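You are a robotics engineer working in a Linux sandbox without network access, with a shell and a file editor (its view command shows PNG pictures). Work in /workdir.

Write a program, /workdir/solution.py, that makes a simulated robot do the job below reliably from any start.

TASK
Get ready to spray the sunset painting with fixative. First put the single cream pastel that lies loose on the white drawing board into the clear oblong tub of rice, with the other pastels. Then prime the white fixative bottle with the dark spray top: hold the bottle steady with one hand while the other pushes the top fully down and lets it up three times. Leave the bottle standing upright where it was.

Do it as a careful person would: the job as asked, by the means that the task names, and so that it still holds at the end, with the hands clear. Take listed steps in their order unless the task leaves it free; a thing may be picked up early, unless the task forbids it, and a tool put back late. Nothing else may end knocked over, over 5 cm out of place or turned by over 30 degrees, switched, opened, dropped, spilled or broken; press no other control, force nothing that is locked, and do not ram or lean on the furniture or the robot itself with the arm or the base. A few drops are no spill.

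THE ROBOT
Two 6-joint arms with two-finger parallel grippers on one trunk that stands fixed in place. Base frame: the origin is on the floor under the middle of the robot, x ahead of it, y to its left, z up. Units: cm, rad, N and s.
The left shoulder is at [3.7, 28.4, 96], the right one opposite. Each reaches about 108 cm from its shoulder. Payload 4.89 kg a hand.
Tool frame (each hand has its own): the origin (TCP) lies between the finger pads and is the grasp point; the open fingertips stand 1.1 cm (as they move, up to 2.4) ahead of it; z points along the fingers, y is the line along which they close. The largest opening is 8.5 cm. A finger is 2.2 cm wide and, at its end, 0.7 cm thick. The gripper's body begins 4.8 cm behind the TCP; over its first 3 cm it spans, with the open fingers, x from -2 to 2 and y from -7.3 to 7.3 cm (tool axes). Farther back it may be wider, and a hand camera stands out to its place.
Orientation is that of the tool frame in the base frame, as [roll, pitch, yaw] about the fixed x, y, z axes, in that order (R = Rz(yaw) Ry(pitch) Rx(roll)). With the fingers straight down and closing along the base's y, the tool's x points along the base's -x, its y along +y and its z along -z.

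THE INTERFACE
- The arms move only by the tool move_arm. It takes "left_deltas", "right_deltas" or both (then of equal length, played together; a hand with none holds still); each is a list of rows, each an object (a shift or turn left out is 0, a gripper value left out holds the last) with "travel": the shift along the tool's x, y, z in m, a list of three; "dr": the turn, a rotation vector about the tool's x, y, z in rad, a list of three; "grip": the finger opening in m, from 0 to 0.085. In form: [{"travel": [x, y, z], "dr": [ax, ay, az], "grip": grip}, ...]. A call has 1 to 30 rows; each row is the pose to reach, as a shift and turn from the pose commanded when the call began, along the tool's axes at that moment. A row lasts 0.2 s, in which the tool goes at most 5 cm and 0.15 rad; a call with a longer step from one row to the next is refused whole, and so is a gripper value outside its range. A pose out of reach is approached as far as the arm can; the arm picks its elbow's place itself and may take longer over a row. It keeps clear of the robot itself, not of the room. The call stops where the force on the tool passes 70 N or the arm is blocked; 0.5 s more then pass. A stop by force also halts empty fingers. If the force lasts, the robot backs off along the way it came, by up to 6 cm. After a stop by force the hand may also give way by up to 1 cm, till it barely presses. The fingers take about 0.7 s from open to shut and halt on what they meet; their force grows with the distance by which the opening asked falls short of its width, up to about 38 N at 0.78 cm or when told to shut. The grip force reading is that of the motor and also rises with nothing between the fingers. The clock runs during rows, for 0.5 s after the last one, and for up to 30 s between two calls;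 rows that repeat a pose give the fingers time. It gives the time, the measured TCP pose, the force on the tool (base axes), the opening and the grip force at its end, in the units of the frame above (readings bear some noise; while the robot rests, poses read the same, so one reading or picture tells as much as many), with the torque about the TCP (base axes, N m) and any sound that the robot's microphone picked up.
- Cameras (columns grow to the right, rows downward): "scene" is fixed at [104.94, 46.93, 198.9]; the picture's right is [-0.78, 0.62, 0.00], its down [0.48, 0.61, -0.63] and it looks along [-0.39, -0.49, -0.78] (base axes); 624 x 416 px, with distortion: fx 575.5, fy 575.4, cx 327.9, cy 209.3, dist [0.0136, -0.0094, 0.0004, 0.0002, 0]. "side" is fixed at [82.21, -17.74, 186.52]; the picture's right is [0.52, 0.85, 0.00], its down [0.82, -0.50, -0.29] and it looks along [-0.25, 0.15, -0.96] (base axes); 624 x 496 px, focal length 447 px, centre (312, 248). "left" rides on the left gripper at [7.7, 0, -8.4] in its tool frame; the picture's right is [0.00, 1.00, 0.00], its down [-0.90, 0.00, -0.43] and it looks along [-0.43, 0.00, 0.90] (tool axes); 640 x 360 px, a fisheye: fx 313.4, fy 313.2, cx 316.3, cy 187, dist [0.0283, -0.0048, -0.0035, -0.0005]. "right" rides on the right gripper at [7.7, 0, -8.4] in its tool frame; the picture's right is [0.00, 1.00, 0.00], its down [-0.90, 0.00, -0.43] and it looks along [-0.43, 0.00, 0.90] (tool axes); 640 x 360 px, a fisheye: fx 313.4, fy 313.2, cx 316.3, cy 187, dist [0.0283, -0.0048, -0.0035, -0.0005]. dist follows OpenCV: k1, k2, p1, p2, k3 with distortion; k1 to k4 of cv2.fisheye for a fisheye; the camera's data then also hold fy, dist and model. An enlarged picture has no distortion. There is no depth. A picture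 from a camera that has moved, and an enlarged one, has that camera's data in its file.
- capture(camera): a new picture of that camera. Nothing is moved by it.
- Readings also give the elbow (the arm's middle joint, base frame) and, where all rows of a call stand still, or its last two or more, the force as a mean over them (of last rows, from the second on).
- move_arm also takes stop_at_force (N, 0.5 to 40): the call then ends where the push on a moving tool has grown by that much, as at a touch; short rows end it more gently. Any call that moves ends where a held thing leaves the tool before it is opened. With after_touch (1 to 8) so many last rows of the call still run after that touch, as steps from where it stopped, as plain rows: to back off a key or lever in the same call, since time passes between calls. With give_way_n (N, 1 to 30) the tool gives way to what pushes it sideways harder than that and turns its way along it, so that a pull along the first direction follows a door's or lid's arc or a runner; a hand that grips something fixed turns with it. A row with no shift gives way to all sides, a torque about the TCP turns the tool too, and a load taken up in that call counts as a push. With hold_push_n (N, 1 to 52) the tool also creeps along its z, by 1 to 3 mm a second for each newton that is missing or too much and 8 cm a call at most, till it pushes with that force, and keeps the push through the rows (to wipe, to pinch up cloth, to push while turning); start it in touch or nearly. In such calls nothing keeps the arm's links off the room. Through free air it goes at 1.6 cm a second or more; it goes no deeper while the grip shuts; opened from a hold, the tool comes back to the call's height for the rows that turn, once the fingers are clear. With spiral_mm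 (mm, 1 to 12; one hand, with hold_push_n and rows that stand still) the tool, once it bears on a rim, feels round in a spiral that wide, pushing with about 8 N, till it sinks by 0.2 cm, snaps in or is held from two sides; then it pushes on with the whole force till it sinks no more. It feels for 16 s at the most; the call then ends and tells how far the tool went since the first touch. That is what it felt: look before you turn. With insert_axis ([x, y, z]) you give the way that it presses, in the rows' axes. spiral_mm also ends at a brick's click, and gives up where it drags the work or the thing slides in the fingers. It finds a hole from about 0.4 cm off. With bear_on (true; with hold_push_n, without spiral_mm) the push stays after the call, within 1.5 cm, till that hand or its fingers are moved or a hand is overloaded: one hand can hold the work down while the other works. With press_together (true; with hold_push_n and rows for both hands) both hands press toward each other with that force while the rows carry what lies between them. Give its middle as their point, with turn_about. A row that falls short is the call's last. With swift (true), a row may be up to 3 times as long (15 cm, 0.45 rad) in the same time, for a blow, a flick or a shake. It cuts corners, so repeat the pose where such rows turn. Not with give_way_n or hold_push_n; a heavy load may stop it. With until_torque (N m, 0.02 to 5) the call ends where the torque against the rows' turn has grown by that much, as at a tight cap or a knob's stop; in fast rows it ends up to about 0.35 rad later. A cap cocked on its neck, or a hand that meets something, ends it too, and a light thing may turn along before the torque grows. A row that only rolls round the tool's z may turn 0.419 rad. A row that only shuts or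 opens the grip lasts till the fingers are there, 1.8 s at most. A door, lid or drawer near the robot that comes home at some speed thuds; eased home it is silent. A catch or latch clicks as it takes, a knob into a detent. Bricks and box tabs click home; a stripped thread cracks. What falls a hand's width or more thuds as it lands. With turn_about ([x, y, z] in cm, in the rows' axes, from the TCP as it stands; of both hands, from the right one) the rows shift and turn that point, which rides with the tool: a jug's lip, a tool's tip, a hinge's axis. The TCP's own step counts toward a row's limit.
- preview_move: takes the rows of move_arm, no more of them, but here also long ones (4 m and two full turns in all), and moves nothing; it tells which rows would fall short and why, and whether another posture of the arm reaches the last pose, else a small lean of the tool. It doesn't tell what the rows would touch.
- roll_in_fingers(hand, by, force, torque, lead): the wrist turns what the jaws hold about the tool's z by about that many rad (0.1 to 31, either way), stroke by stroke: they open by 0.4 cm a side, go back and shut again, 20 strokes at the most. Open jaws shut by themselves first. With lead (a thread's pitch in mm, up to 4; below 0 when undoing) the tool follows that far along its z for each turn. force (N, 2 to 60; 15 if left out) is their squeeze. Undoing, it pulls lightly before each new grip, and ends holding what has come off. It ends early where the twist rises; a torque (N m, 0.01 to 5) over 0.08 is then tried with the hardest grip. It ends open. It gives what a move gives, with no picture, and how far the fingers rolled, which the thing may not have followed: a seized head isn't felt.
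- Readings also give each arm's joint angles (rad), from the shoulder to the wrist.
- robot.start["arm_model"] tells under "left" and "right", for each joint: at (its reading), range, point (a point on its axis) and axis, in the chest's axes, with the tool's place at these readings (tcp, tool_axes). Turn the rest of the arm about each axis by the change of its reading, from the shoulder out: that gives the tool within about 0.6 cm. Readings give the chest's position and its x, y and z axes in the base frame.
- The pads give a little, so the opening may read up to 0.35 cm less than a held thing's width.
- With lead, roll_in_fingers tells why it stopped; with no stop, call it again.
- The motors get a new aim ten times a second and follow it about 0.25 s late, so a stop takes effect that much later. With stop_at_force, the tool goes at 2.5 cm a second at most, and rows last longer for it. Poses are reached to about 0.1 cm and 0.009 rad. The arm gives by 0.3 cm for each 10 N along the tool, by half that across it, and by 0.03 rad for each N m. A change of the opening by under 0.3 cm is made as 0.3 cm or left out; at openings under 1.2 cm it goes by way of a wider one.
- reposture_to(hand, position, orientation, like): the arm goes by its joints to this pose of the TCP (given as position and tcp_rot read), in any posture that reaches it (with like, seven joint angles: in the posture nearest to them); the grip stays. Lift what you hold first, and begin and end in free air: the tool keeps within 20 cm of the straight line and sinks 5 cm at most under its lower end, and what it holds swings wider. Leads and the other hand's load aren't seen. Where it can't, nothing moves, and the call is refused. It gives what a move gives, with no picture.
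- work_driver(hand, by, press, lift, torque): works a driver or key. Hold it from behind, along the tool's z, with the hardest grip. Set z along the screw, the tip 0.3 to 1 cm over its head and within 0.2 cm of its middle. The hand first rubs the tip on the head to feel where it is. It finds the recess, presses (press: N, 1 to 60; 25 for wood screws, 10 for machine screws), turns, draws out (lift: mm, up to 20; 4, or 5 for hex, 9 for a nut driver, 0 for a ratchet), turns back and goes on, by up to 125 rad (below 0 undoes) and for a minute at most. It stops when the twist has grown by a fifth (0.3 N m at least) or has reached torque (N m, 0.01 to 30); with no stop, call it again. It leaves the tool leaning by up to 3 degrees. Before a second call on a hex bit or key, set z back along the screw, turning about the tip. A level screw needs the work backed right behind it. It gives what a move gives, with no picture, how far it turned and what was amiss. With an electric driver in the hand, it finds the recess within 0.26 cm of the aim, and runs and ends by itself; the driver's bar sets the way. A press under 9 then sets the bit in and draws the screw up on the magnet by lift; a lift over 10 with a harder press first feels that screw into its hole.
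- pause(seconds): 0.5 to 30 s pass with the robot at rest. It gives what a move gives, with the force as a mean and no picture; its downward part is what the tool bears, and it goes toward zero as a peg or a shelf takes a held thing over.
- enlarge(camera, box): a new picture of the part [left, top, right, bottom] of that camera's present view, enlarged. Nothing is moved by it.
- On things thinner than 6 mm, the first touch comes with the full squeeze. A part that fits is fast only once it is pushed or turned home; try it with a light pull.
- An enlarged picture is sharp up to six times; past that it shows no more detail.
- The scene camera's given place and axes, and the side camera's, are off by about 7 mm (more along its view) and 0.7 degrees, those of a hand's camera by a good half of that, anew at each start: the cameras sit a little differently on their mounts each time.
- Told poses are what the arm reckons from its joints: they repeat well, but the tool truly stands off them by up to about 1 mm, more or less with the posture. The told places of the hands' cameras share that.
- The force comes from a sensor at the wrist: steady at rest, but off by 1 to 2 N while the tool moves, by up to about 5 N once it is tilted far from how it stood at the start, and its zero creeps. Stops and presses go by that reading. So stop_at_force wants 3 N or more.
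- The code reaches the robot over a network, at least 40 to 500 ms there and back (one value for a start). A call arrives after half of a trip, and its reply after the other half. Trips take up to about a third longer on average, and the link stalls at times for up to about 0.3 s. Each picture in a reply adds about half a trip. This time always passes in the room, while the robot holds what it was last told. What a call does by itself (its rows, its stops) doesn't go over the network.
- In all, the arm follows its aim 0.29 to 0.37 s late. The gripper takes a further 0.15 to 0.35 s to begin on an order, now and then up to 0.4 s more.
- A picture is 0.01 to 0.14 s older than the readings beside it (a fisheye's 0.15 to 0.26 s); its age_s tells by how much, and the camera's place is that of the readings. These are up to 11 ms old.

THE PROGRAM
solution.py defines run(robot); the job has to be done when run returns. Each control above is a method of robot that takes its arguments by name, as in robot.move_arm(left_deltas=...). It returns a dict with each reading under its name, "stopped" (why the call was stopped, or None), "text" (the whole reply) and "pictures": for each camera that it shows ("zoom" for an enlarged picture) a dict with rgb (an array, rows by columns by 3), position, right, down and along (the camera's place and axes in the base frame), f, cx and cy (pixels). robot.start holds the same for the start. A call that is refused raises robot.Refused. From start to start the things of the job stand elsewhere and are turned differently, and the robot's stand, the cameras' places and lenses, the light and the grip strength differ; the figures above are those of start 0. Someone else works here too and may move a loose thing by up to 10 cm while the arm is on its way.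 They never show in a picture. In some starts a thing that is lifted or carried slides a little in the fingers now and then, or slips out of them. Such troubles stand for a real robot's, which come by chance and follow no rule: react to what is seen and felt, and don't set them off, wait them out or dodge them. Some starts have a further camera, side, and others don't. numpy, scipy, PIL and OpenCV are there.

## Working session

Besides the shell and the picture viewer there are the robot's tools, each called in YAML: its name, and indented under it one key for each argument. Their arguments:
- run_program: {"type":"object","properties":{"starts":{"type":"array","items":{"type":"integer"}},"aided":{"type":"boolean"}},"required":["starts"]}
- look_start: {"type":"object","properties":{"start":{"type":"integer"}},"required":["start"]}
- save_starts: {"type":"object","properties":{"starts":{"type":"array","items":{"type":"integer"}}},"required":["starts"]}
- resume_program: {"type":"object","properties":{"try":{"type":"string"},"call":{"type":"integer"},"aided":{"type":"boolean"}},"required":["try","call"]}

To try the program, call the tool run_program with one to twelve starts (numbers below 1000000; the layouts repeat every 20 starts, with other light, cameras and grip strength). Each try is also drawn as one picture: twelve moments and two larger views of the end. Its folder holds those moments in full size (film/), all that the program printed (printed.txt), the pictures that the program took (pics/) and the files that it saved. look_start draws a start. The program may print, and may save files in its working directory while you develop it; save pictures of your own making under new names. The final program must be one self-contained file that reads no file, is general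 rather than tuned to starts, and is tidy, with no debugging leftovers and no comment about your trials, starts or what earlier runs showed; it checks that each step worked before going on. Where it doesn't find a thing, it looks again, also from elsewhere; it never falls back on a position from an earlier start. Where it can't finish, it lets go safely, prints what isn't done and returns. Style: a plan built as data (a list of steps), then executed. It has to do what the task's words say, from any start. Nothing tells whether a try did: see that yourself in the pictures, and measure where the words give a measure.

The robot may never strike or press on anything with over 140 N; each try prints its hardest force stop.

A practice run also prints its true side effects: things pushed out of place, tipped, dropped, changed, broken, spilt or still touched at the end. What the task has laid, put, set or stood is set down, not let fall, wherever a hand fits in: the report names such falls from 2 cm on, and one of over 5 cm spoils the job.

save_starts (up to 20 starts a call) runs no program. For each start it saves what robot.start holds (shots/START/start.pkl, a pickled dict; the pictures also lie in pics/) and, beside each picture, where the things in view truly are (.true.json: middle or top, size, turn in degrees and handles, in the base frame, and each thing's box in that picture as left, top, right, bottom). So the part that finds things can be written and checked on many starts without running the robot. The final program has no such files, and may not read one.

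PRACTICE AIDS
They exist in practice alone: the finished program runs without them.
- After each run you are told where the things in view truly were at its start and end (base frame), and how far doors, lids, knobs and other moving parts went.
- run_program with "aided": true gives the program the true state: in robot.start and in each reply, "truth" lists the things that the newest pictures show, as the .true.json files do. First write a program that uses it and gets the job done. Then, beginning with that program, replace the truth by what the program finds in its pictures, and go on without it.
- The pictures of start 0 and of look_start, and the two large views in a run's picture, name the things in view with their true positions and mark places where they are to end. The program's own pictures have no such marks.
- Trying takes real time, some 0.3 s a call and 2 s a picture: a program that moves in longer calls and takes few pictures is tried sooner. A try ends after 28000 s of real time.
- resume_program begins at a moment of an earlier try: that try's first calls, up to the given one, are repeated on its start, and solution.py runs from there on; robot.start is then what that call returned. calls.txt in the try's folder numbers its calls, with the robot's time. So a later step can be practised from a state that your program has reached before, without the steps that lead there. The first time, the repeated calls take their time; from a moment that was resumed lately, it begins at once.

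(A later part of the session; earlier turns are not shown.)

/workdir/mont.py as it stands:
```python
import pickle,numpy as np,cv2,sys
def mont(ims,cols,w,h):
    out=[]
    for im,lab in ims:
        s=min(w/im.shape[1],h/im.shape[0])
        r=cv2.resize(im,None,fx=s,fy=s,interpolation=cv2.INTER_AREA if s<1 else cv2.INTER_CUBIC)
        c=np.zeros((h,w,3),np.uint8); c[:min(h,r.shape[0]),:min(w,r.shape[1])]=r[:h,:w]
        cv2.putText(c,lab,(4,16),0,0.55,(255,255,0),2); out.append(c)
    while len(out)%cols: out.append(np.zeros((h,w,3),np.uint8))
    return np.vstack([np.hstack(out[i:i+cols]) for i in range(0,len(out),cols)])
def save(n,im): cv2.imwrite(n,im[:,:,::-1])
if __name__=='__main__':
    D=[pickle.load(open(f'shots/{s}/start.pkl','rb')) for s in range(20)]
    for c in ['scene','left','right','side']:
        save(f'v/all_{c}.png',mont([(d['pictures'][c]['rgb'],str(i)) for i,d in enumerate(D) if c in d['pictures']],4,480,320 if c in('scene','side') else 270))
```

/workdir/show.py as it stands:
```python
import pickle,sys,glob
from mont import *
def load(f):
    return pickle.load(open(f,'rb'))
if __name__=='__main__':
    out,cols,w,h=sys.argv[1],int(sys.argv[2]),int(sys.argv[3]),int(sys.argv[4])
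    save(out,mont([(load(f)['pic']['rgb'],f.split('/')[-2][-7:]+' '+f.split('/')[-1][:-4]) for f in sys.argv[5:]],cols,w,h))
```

```bash
cd /workdir && cut -c1-170 runs/005_start21/log.txt | head -150
```

```text
    camera_shift None [0.2s]
    camera_shift None [0.1s]
## survey the table
    find_board 2202 first [[ 67. -22.]] [0.0s]
    find_bottle [69.72 12.87 80.  ] 0 (0.79) err [-0.38 -0.23] -41 [0.4s]
    find_bottle [70.02 13.25 80.  ] 0 (0.75) err [-0.08  0.15] -41 [0.4s]
    find_bottle [70.52 12.98 80.  ] 0 (0.68) err [ 0.42 -0.12] -41 [0.3s]
    find_bottle [70.34 11.52 80.  ] 0 (0.48) err [ 0.24 -1.58] -41 [0.3s]
## check the right camera
      1 4.3 r [62.54, -27.98, 125.77] [-0.2, 1.6, 1.1] 8.53 0.0 
      2 capture {'camera': 'right'}
    camera_shift [-0.39  0.    0.72] [0.1s]
## find the pastel and the tub
      3 8.7 r [74.33, -24.1, 114.08] [0.5, 0.1, -0.3] 8.53 0.1 
      4 enlarge {'camera': 'right', 'box': [154, 0, 481, 287]}
    find_tub [ 82.71 -27.96  80.85] -42 (0.66) err [ 0.21 -0.16] -1 [0.5s]
    free_spots 489 first [[ 82.71 -26.36  80.85]] [0.0s]
      5 enlarge {'camera': 'right', 'box': [187, 49, 391, 243]}
    find_tub [ 82.71 -27.96  80.85] -42 (0.64) err [ 0.21 -0.16] -1 [0.2s]
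    free_spots 491 first [[ 80.31 -21.16  80.85]] [0.0s]
    find_pastel [ 72.11 -18.96  80.2 ] 84 (0.87) err [ 0.21 -0.36] 0 [1.7s]
## aim at the pastel
    choose_grasp [ 71.97 -18.65  82.59] h 294 lean 24 open 3.6 w 1.2 [0.1s]
      6 17.1 r [70.64, -15.64, 89.87] [0.2, 0.4, 0.6] 3.54 0.0 
      7 enlarge {'camera': 'right', 'box': [209, 55, 433, 223]}
    find_pastel [ 71.81 -18.56  80.2 ] 88 (0.89) err [-0.09  0.04] 4 [0.2s]
    choose_grasp [ 71.74 -18.42  82.51] h 298 lean 12 open 3.6 w 1.2 [0.1s]
      8 19.6 r [70.96, -16.93, 90.28] [0.3, 0.6, 0.1] 3.54 0.1 
      9 enlarge {'camera': 'right', 'box': [210, 53, 431, 243]}
    find_pastel [ 71.81 -18.56  80.2 ] 84 (0.91) err [-0.09  0.04] 0 [0.2s]
    choose_grasp [ 71.67 -18.25  82.59] h 294 lean 24 open 3.6 w 1.2 [0.1s]
      10 22.2 r [70.34, -15.21, 89.93] [0.8, 0.3, 0.5] 3.54 0.0 
      11 enlarge {'camera': 'right', 'box': [210, 55, 433, 222]}
    find_pastel [ 71.81 -18.46  80.2 ] 88 (0.89) err [-0.09  0.14] 4 [0.2s]
    choose_grasp [ 71.74 -18.32  82.51] h 298 lean 12 open 3.6 w 1.2 [0.1s]
      12 24.8 r [70.97, -16.9, 90.39] [0.0, 0.8, -0.3] 3.54 0.0 
      13 enlarge {'camera': 'right', 'box': [210, 51, 431, 240]}
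    find_pastel [ 71.81 -18.56  80.2 ] 84 (0.92) err [-0.09  0.04] 0 [0.2s]
    choose_grasp [ 71.67 -18.25  82.59] h 294 lean 24 open 3.6 w 1.2 [0.1s]
      14 27.3 r [70.32, -15.26, 89.86] [0.4, 0.0, 0.3] 3.54 0.0 
      15 enlarge {'camera': 'right', 'box': [210, 55, 434, 223]}
    find_pastel [ 71.81 -18.46  80.2 ] 88 (0.89) err [-0.09  0.14] 4 [0.2s]
!! Again the pastel is not where it was seen
## find the pastel and the tub
      16 31.6 r [69.39, -23.87, 113.95] [0.4, 0.7, -0.6] 8.53 0.1 
      17 enlarge {'camera': 'right', 'box': [151, 0, 479, 289]}
    find_tub [ 82.77 -28.07  80.85] -42 (0.71) err [ 0.27 -0.27] -1 [0.6s]
    free_spots 489 first [[ 79.97 -21.67  80.85]] [0.0s]
      18 enlarge {'camera': 'right', 'box': [185, 89, 380, 269]}
    find_tub [ 82.77 -28.07  80.85] -42 (0.69) err [ 0.27 -0.27] -1 [0.2s]
    free_spots 488 first [[ 79.97 -21.67  80.85]] [0.0s]
    find_pastel [ 72.07 -18.87  80.2 ] 84 (0.90) err [ 0.17 -0.27] 0 [1.8s]
## aim at the pastel
    choose_grasp [ 71.93 -18.55  82.59] h 294 lean 24 open 3.6 w 1.2 [0.1s]
      19 39.1 r [70.57, -15.71, 89.87] [0.1, 0.6, 0.9] 3.54 0.1 
      20 enlarge {'camera': 'right', 'box': [211, 52, 436, 221]}
    find_pastel [ 71.77 -18.47  80.2 ] 88 (0.91) err [-0.13  0.13] 4 [0.2s]
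    choose_grasp [ 71.68 -18.11  82.65] h 283 lean 24 open 3.1 w 1.2 [0.1s]
      21 41.7 r [70.96, -14.93, 89.95] [0.2, 0.3, 0.2] 3.13 0.1 
      22 enlarge {'camera': 'right', 'box': [208, 57, 432, 223]}
    find_pastel [ 71.77 -18.47  80.2 ] 84 (0.91) err [-0.13  0.13] 0 [0.2s]
    choose_grasp [ 71.7  -18.33  82.51] h 294 lean 12 open 3.6 w 1.2 [0.1s]
      23 44.4 r [71.01, -16.84, 90.39] [0.1, 0.5, -0.4] 3.54 0.1 
      24 enlarge {'camera': 'right', 'box': [212, 51, 431, 241]}
    find_pastel [ 71.77 -18.57  80.2 ] 84 (0.93) err [-0.13  0.03] 0 [0.2s]
    choose_grasp [ 71.63 -18.25  82.59] h 294 lean 24 open 3.6 w 1.2 [0.1s]
      25 47.0 r [70.38, -15.25, 89.83] [0.2, 0.8, 0.2] 3.54 0.0 
      26 enlarge {'camera': 'right', 'box': [207, 55, 432, 224]}
    find_pastel [ 71.77 -18.47  80.2 ] 88 (0.90) err [-0.13  0.13] 4 [0.2s]
    choose_grasp [ 71.68 -18.11  82.65] h 283 lean 24 open 3.1 w 1.2 [0.1s]
      27 50.1 r [70.9, -14.95, 89.96] [0.0, 0.2, 0.1] 3.13 0.0 
      28 enlarge {'camera': 'right', 'box': [209, 56, 434, 221]}
    find_pastel [ 71.77 -18.47  80.2 ] 84 (0.91) err [-0.13  0.13] 0 [0.2s]
!! Again the pastel is not where it was seen
## find the pastel and the tub
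      29 54.8 r [69.31, -23.84, 114.05] [-0.3, 0.2, -0.4] 8.53 0.0 
      30 enlarge {'camera': 'right', 'box': [152, 0, 480, 287]}
    find_tub [ 82.89 -28.05  80.85] -42 (0.71) err [ 0.39 -0.25] -1 [0.6s]
    free_spots 509 first [[ 80.09 -21.65  80.85]] [0.0s]
      31 enlarge {'camera': 'right', 'box': [186, 89, 381, 268]}
    find_tub [ 82.89 -28.05  80.85] -42 (0.70) err [ 0.39 -0.25] -1 [0.2s]
    free_spots 507 first [[ 80.09 -21.65  80.85]] [0.1s]
    find_pastel [ 71.99 -18.95  80.2 ] 80 (0.88) err [ 0.09 -0.35] -4 [1.7s]
## aim at the pastel
    choose_grasp [ 71.87 -18.62  82.59] h 290 lean 24 open 3.6 w 1.2 [0.1s]
      32 62.5 r [70.71, -15.61, 89.88] [0.4, 0.7, 0.7] 3.6 0.1 
      33 enlarge {'camera': 'right', 'box': [209, 54, 434, 222]}
    find_pastel [ 71.79 -18.45  80.2 ] 84 (0.91) err [-0.11  0.15] 0 [0.2s]
    choose_grasp [ 71.72 -18.3   82.51] h 294 lean 12 open 3.6 w 1.2 [0.1s]
      34 65.1 r [71.12, -16.8, 90.38] [0.0, 1.0, -0.1] 3.6 0.1 
      35 enlarge {'camera': 'right', 'box': [211, 51, 429, 241]}
    find_pastel [ 71.79 -18.55  80.2 ] 84 (0.93) err [-0.11  0.05] 0 [0.2s]
    choose_grasp [ 71.72 -18.4   82.51] h 294 lean 12 open 3.6 w 1.2 [0.1s]
      36 67.5 r [71.03, -16.92, 90.28] [0.5, 0.6, 0.1] 3.6 0.1 
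## pick up the pastel
      37 71.4 r [71.75, -18.4, 83.73] [0.3, 0.3, 0.6] 3.6 0.1 
      38 73.8 r [71.74, -18.39, 82.57] [-0.3, 0.0, 1.4] 3.6 0.1 stopped in row 7 (right hand): the force on the tool changed by as much as was asked; the commanded pose n
      39 75.1 r [71.73, -18.36, 83.0] [0.1, 0.1, 0.1] 3.6 0.1 
      40 77.2 r [71.74, -18.35, 83.13] [-0.8, -0.4, 3.9] 1.12 17.0 
      41 79.1 r [71.7, -18.37, 88.61] [0.3, 0.1, -0.5] 1.12 16.0 
## lay the pastel in the tub
    choose_laying [ 80.12 -22.24  83.32] h 459 lean 12 open 2.0 w 1.2 [0.1s]
      42 85.3 r [80.13, -22.17, 88.96] [0.0, -0.3, -0.4] 1.12 17.1 
      43 enlarge {'camera': 'right', 'box': [36, 0, 566, 252]}
    find_tub [ 82.49 -27.45  80.85] -42 (0.72) err [-0.01  0.35] -1 [0.4s]
      44 87.8 r [80.12, -22.31, 88.93] [0.2, -0.3, -0.2] 1.12 16.6 
      45 90.7 r [80.13, -22.28, 84.83] [0.2, 0.0, 0.3] 1.12 16.9 
      46 93.5 r [80.15, -22.26, 83.53] [-0.4, 0.0, 0.7] 1.12 16.8 stopped in row 9 (right hand): the force on the tool changed by as much as was asked; the commanded pose
      47 95.4 r [80.15, -22.27, 83.56] [-0.2, -0.1, -0.1] 2.01 0.0 
      48 97.5 r [80.06, -22.19, 88.87] [0.3, 0.1, -0.9] 2.04 0.0 
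## see that the pastel lies in the tub
      49 98.8 r [80.11, -22.19, 90.46] [0.3, -0.2, 0.0] 2.04 0.1 
      50 102.9 r [80.91, -28.05, 100.02] [0.0, -0.2, -0.1] 8.53 0.0 
      51 enlarge {'camera': 'right', 'box': [178, 0, 461, 268]}
    find_pastel [ 80.19 -22.    80.85] -90 (0.72) err [ 0.09 -0.2 ] -9 [0.2s]
## take the right hand away
      52 105.3 r [80.92, -28.03, 104.33] [0.4, -0.2, -0.4] 8.53 0.1 
      53 109.0 r [48.55, -27.94, 125.66] [0.2, -0.2, -0.1] 0.0 16.8 
## find the bottle
      54 111.7 l [53.24, 16.84, 116.02] [-0.3, 0.1, -0.5] 8.53 0.1 
      55 capture {'camera': 'left'}
    camera_shift None [0.2s]
    find_bottle [70.43 12.97 80.  ] 0 (0.64) err [ 0.33 -0.13] -41 [0.1s]
      56 115.6 l [53.77, 16.94, 108.04] [-0.4, 0.9, -0.4] 8.53 0.0 
## hold the bottle where both hands reach it
      57 118.1 l [53.87, 16.9, 94.99] [-0.3, 0.9, -0.6] 8.53 0.0 
      58 capture {'camera': 'left'}
    camera_shift [ 0.06 -0.51  0.36] [0.2s]
    find_bottle [70.05 13.06 80.  ] 0 (0.78) err [-0.05 -0.04] -41 [0.0s]
    find_bottle [70.05 13.06 80.  ] 0 (0.78) err [-0.05 -0.04] -41 [0.1s]
      59 121.5 l [62.27, 14.86, 88.94] [-0.4, 0.7, -0.6] 8.53 0.0 
      60 capture {'camera': 'left'}
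    camera_shift [ 0.06 -0.48  0.27] [0.1s]
    find_bottle [70.   13.06 80.  ] 0 (0.67) err [-0.1  -0.04] -41 [0.0s]
    find_bottle [70.   13.06 80.  ] 0 (0.67) err [-0.1  -0.04] -41 [0.1s]
      61 124.6 l [69.76, 13.17, 88.97] [-0.7, 0.6, -0.7] 8.53 0.0 
      62 capture {'camera': 'left'}
    camera_shift [ 0.09 -0.51  0.33] [0.1s]
    find_bottle [70.09 13.11 80.  ] 0 (0.72) err [-0.01  0.01] -41 [0.0s]
    find_bottle [70.09 13.11 80.  ] 0 (0.72) err [-0.01  0.01] -41 [0.1s]
      63 127.7 l [69.75, 13.17, 89.0] [-0.1, 0.7, -0.3] 5.58 19.6 
## aim at the spray top
      64 132.1 r [68.47, 12.06, 109.46] [0.2, 0.1, 0.6] 0.0 16.8 
      65 capture {'camera': 'right'}
    find_bottle [70.29 13.01 80.  ] 0 (0.37) err [ 0.19 -0.09] -41 [0.0s]
## push the top the first time
      66 135.0 r [69.65, 12.63, 103.76] [-0.2, 0.4, 0.4] 0.0 16.5 
      67 137.5 r [69.66, 12.62, 102.74] [-0.2, 0.4, 1.0] 0.0 17.0 stopped in row 7 (right hand): the force on the tool changed by as much as was asked; the commanded pose
      68 139.0 r [69.65, 12.61, 102.72] [0.1, 0.3, 7.1] 0.0 13.1 
      69 140.5 r [69.65, 12.62, 102.66] [0.4, 0.5, 12.9] 0.0 12.7 
```

View /workdir/runs/005_start21/film.png

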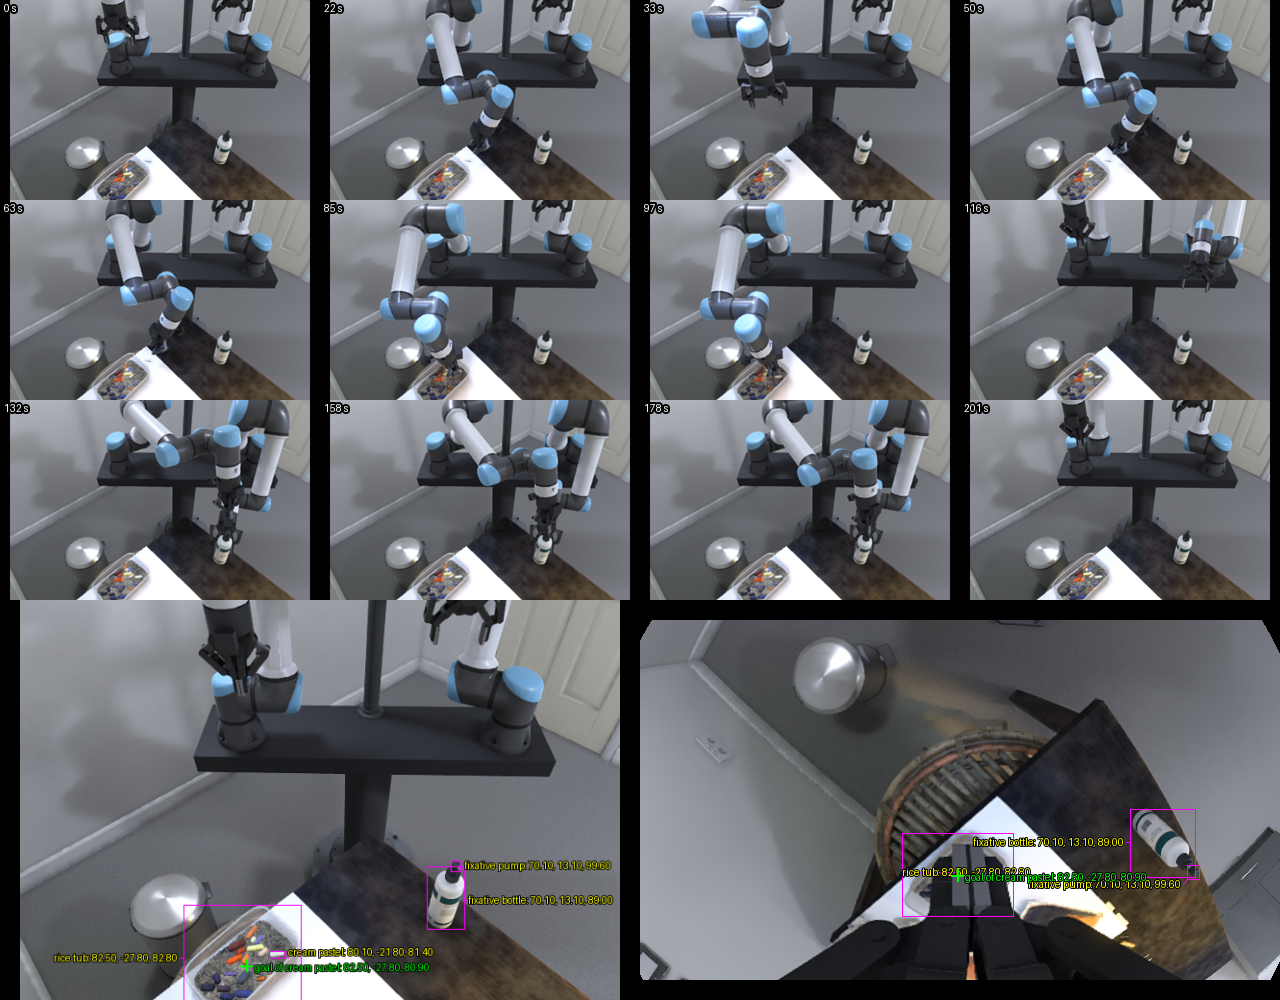

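```bash
cd /workdir; sed -n '150,200p' runs/005_start21/log.txt | cut -c1-110; grep -v "^## \(survey\|check the\)" runs/005_start28/log.txt | cut -c1-130 | sed -n '9,48p'; echo; sed -n '/find the bottle/,$p' runs/005_start23/log.txt | cut -c1-120 | grep -v " r \["; ls runs/005_start28/*.pkl; python show.py v/a.png 4 480 480 $(ls runs/005_start28/v0*r.pkl | sed -n '5,8p')
```

```text
      69 140.5 r [69.65, 12.62, 102.66] [0.4, 0.5, 12.9] 0.0 12.7 
      70 142.0 r [69.63, 12.61, 102.42] [0.6, 0.5, 15.6] 0.0 12.8 
      71 143.7 r [69.64, 12.61, 102.23] [-0.6, -0.1, 18.9] 0.0 12.7 
      72 145.3 r [69.63, 12.61, 102.08] [-0.5, -0.4, 22.0] 0.0 12.8 
      73 146.8 r [69.62, 12.61, 102.08] [-2.1, -1.9, 30.4] 0.0 13.3 
      74 149.2 r [69.72, 12.62, 103.91] [-0.3, 0.3, -0.2] 0.0 16.9 
## push the top the second time
      75 150.5 r [69.61, 12.62, 103.8] [0.0, 0.5, 0.2] 0.0 16.6 
      76 153.0 r [69.61, 12.61, 102.72] [-0.5, 0.5, 1.1] 0.0 15.6 stopped in row 7 (right hand): the force on 
      77 154.5 r [69.62, 12.61, 102.7] [0.0, 0.3, 6.6] 0.0 13.0 
      78 156.2 r [69.62, 12.6, 102.64] [-1.8, -0.7, 13.2] 0.0 13.0 
      79 157.7 r [69.61, 12.6, 102.45] [-0.4, 0.1, 15.2] 0.0 13.3 
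      80 159.2 r [69.59, 12.57, 102.22] [-0.2, -0.1, 18.4] 0.0 13.3 
      81 160.7 r [69.58, 12.57, 102.08] [-1.8, -1.2, 23.5] 0.0 12.3 
      82 162.2 r [69.57, 12.57, 102.07] [-1.4, -0.5, 29.0] 0.0 12.8 
      83 164.5 r [69.7, 12.71, 103.87] [0.0, 0.6, -0.2] 0.0 16.2 
## push the top the third time
      84 165.8 r [69.61, 12.59, 103.88] [0.3, 0.4, -0.3] 0.0 16.8 
      85 168.2 r [69.58, 12.58, 102.72] [-0.2, 0.3, 1.2] 0.0 16.5 stopped in row 7 (right hand): the force on 
      86 169.8 r [69.6, 12.57, 102.7] [-0.5, -0.5, 7.7] 0.0 13.5 
      87 171.2 r [69.59, 12.6, 102.66] [-0.2, -0.8, 12.6] 0.0 13.5 
      88 173.0 r [69.58, 12.58, 102.44] [-1.6, -0.9, 15.6] 0.0 13.0 
      89 174.7 r [69.6, 12.58, 102.23] [-1.0, -0.1, 18.7] 0.0 13.1 
      90 176.4 r [69.55, 12.59, 102.08] [-0.7, -0.4, 22.9] 0.0 13.5 
      91 178.1 r [69.54, 12.58, 102.07] [-0.7, -0.8, 27.6] 0.0 13.1 
      92 180.4 r [69.68, 12.59, 103.93] [0.0, 0.5, -0.1] 0.0 16.0 
## take the right hand off the top
      93 181.7 r [69.69, 12.6, 104.26] [0.1, 0.6, -0.3] 0.0 16.2 
      94 186.2 r [48.56, -27.99, 125.73] [0.1, 0.0, 0.0] 0.0 16.6 
## stand the bottle where it was
      95 188.5 l [69.74, 13.17, 89.01] [-0.5, 1.1, -1.3] 6.19 0.2 
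      96 190.6 l [69.74, 13.17, 89.01] [-0.6, 1.2, -1.4] 8.47 0.1 
## see that the bottle stands upright
      97 193.1 l [59.03, 15.7, 89.02] [-0.4, 1.4, -0.8] 8.47 0.0 
      98 capture {'camera': 'left'}
    find_bottle [70.14 13.06 80.  ] 0 (0.72) err [ 0.04 -0.04] -41 [0.0s]
    find_bottle [70.14 13.06 80.  ] 0 (0.72) err [ 0.04 -0.04] -41 [0.1s]
## take the left hand away
      99 195.3 l [58.53, 15.83, 89.01] [0.0, 0.6, -0.7] 8.47 0.1 
      100 197.8 l [52.63, 17.18, 108.05] [-0.2, 1.0, -1.3] 8.47 0.1 
      101 200.8 l [36.28, 13.57, 128.67] [0.0, 0.1, -0.3] 8.47 0.0 
      2 capture {'camera': 'right'}
    camera_shift [0.   0.   0.72] [0.1s]
## find the pastel and the tub
      3 8.4 r [76.94, -23.78, 114.05] [-0.7, 0.1, 0.6] 8.52 0.1 
      4 enlarge {'camera': 'right', 'box': [152, 0, 479, 290]}
    find_tub [ 79.52 -22.24  80.85] -66 (0.75) err [-0.28  0.16] 1 [0.5s]
    free_spots 493 first [[ 79.92 -15.44  80.85]] [0.0s]
      5 enlarge {'camera': 'right', 'box': [218, 11, 430, 218]}
    find_tub [ 79.52 -22.24  80.85] -66 (0.74) err [-0.28  0.16] 1 [0.2s]
    free_spots 492 first [[ 79.92 -15.44  80.85]] [0.0s]
    find_pastel None [1.7s]
    find_pastel None [1.7s]
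      6 16.2 r [69.76, -18.98, 113.88] [0.1, 0.2, 0.7] 8.52 0.1 
      7 enlarge {'camera': 'right', 'box': [128, 0, 459, 284]}
    find_pastel [84.14 -9.34 80.2 ] -40 (0.62) err [-0.36 -0.14] 0 [1.7s]
## aim at the pastel
    choose_grasp [84.14 -9.34 82.2 ] h 50 lean 0 open 4.5 w 3.1 [0.1s]
      8 21.4 r [84.12, -9.35, 90.22] [-1.1, 0.4, 0.4] 4.52 0.0 
      9 enlarge {'camera': 'right', 'box': [204, 56, 423, 262]}
    find_pastel [84.34 -9.24 80.2 ] -42 (0.77) err [-0.16 -0.04] -2 [0.2s]
    choose_grasp [84.34 -9.24 82.2 ] h 48 lean 0 open 4.5 w 3.1 [0.1s]
      10 23.2 r [84.3, -9.21, 90.23] [-0.2, 0.9, 0.0] 4.52 0.1 
## pick up the pastel
      11 26.9 r [84.32, -9.24, 83.4] [-0.9, 1.0, 0.5] 4.52 0.0 
      12 29.1 r [84.37, -9.24, 82.35] [-0.2, 0.6, 1.4] 4.52 0.2 stopped in row 7 (right hand): the force on the tool changed by as
      13 30.2 r [84.39, -9.23, 82.68] [-1.2, 0.4, -0.3] 4.52 0.2 
      14 31.9 r [84.39, -9.23, 82.69] [-1.3, -0.1, -0.6] 3.08 34.1 
      15 33.6 r [84.35, -9.25, 88.46] [-0.6, 0.5, -0.1] 3.08 34.2 
## lay the pastel in the tub
    choose_laying [ 80.32 -20.64  82.93] h 48 lean 0 open 3.9 w 3.1 [0.1s]
      16 36.2 r [80.33, -20.63, 88.57] [-0.6, 1.4, 0.1] 3.08 33.9 
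      17 enlarge {'camera': 'right', 'box': [78, 0, 543, 334]}
    find_tub [ 79.72 -22.24  80.85] -66 (0.74) err [-0.08  0.16] 1 [0.4s]
      18 38.1 r [80.33, -20.6, 88.56] [-0.6, 1.5, 0.8] 3.08 33.7 
      19 40.9 r [80.37, -20.67, 84.48] [-1.0, -0.2, 0.7] 3.08 34.3 
      20 42.4 r [80.35, -20.7, 84.18] [-0.6, 0.8, -0.2] 3.08 33.4 stopped in row 4 (right hand): the force on the tool changed by 
      21 44.1 r [80.35, -20.7, 84.2] [-0.8, 0.4, 0.3] 3.96 0.0 
      22 45.9 r [80.28, -20.61, 88.58] [-0.2, 0.1, -0.5] 3.96 0.1 
## see that the pastel lies in the tub
      23 47.2 r [80.27, -20.64, 90.39] [-1.0, 0.9, -0.2] 3.96 0.1 

## find the bottle
      26 47.1 l [73.25, 36.21, 116.12] [-0.8, 0.1, 0.3] 8.52 0.1 
      27 capture {'camera': 'left'}
    camera_shift None [0.1s]
    find_bottle [88.86 38.27 80.  ] 0 (0.53) err [-0.44 -0.33] -55 [0.1s]
      28 49.9 l [71.96, 36.29, 107.94] [-0.4, 0.9, 1.7] 8.52 0.0 
## hold the bottle where both hands reach it
      29 52.0 l [72.02, 36.33, 94.99] [-0.9, 0.8, 1.3] 8.52 0.1 
      30 capture {'camera': 'left'}
    camera_shift [0.21 0.42 0.45] [0.2s]
    find_bottle [89.41 38.62 80.  ] 0 (0.75) err [0.11 0.02] -55 [0.0s]
    find_bottle [89.41 38.62 80.  ] 0 (0.75) err [0.11 0.02] -55 [0.1s]
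      31 54.5 l [81.49, 37.69, 88.97] [-1.0, 1.1, 1.7] 8.52 0.0 
      32 capture {'camera': 'left'}
    camera_shift [0.24 0.42 0.45] [0.2s]
    find_bottle [89.32 38.57 80.  ] 0 (0.61) err [ 0.02 -0.03] -55 [0.0s]
    find_bottle [89.32 38.57 80.  ] 0 (0.61) err [ 0.02 -0.03] -55 [0.1s]
      33 56.5 l [89.04, 38.54, 89.05] [-1.6, 1.0, 1.3] 8.52 0.0 
      34 capture {'camera': 'left'}
    camera_shift [0.21 0.45 0.45] [0.1s]
    find_bottle [89.49 38.57 80.  ] 0 (0.61) err [ 0.19 -0.03] -55 [0.0s]
    find_bottle [89.49 38.57 80.  ] 0 (0.61) err [ 0.19 -0.03] -55 [0.1s]
      35 58.5 l [89.02, 38.55, 89.06] [-1.8, 0.8, 1.5] 5.52 21.7 
    bare_table 357 first [[84.49 34.57 80.  ]] [0.0s]
      36 59.7 l [88.96, 38.54, 89.96] [-0.6, 0.8, -1.5] 5.52 22.3 
      37 64.5 l [70.99, 21.68, 89.91] [-0.5, 1.3, -1.3] 5.52 22.2 
      38 66.4 l [70.97, 21.6, 89.04] [-0.6, 0.6, 1.0] 5.52 22.0 stopped in row 7 (left hand): the force on the tool chan
      39 68.3 l [70.97, 21.6, 89.04] [-0.7, 0.7, 1.7] 6.24 0.1 
      40 69.8 l [70.97, 21.6, 89.03] [-0.6, 1.1, 1.9] 8.52 0.0 
      41 capture {'camera': 'left'}
    find_bottle [71.44 21.71 80.  ] 0 (0.60) err [0.24 0.01] -55 [0.0s]
    find_bottle [71.44 21.71 80.  ] 0 (0.60) err [0.24 0.01] -55 [0.1s]
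      42 70.9 l [71.16, 21.67, 89.04] [-0.7, 0.9, 1.2] 8.52 0.0 
      43 capture {'camera': 'left'}
    find_bottle [71.44 21.71 80.  ] 0 (0.58) err [0.24 0.01] -55 [0.0s]
    find_bottle [71.44 21.71 80.  ] 0 (0.58) err [0.24 0.01] -55 [0.1s]
      44 72.8 l [71.15, 21.65, 89.05] [-0.7, 0.7, 1.6] 5.52 22.4 
## aim at the spray top
      46 capture {'camera': 'right'}
    find_bottle [71.24 21.56 80.  ] 0 (0.33) err [ 0.04 -0.14] -56 [0.0s]
## push the top the first time
## push the top the second time
## push the top the third time
## take the right hand off the top
## stand the bottle where it was
      82 125.9 l [71.18, 21.7, 90.04] [-0.1, 1.2, -1.8] 5.52 22.3 
      83 130.8 l [89.39, 38.71, 90.09] [-1.0, 0.9, -1.6] 5.47 21.6 
      84 132.3 l [89.41, 38.69, 89.61] [-0.5, 1.1, 1.7] 5.47 21.3 stopped in row 5 (left hand): the force on the tool ch
      85 134.2 l [89.41, 38.69, 89.6] [-1.0, 0.8, 1.5] 6.24 0.0 
      86 135.7 l [89.41, 38.69, 89.6] [-1.1, 0.7, 1.9] 8.52 0.1 
      87 capture {'camera': 'left'}
    find_bottle [89.76 38.8  80.  ] 0 (0.57) err [0.16 0.  ] -53 [0.0s]
    find_bottle [89.76 38.8  80.  ] 0 (0.57) err [0.16 0.  ] -53 [0.1s]
## see that the bottle stands upright
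      88 138.0 l [78.44, 37.37, 89.66] [-0.1, 1.2, 1.1] 8.52 0.0 
      89 capture {'camera': 'left'}
    find_bottle [89.67 38.8  80.  ] 0 (0.66) err [0.07 0.  ] -53 [0.0s]
    find_bottle [89.67 38.8  80.  ] 0 (0.66) err [0.07 0.  ] -53 [0.1s]
## take the left hand away
      90 139.1 l [77.78, 37.29, 89.62] [-0.2, 0.9, 1.1] 8.52 0.0 
      91 141.2 l [71.77, 36.58, 107.98] [-0.4, 0.9, 0.8] 8.52 0.2 
      92 145.3 l [41.97, 22.39, 127.72] [0.4, 0.4, 0.6] 8.52 0.1 
runs/005_start28/start.pkl
runs/005_start28/v000l.pkl
runs/005_start28/v000r.pkl
runs/005_start28/v002r.pkl
runs/005_start28/v004r.pkl
runs/005_start28/v005r.pkl
runs/005_start28/v007r.pkl
runs/005_start28/v009r.pkl
runs/005_start28/v017r.pkl
runs/005_start28/v025r.pkl
runs/005_start28/v029l.pkl
runs/005_start28/v032l.pkl
runs/005_start28/v034l.pkl
runs/005_start28/v036l.pkl
runs/005_start28/v039r.pkl
runs/005_start28/v075l.pkl
```

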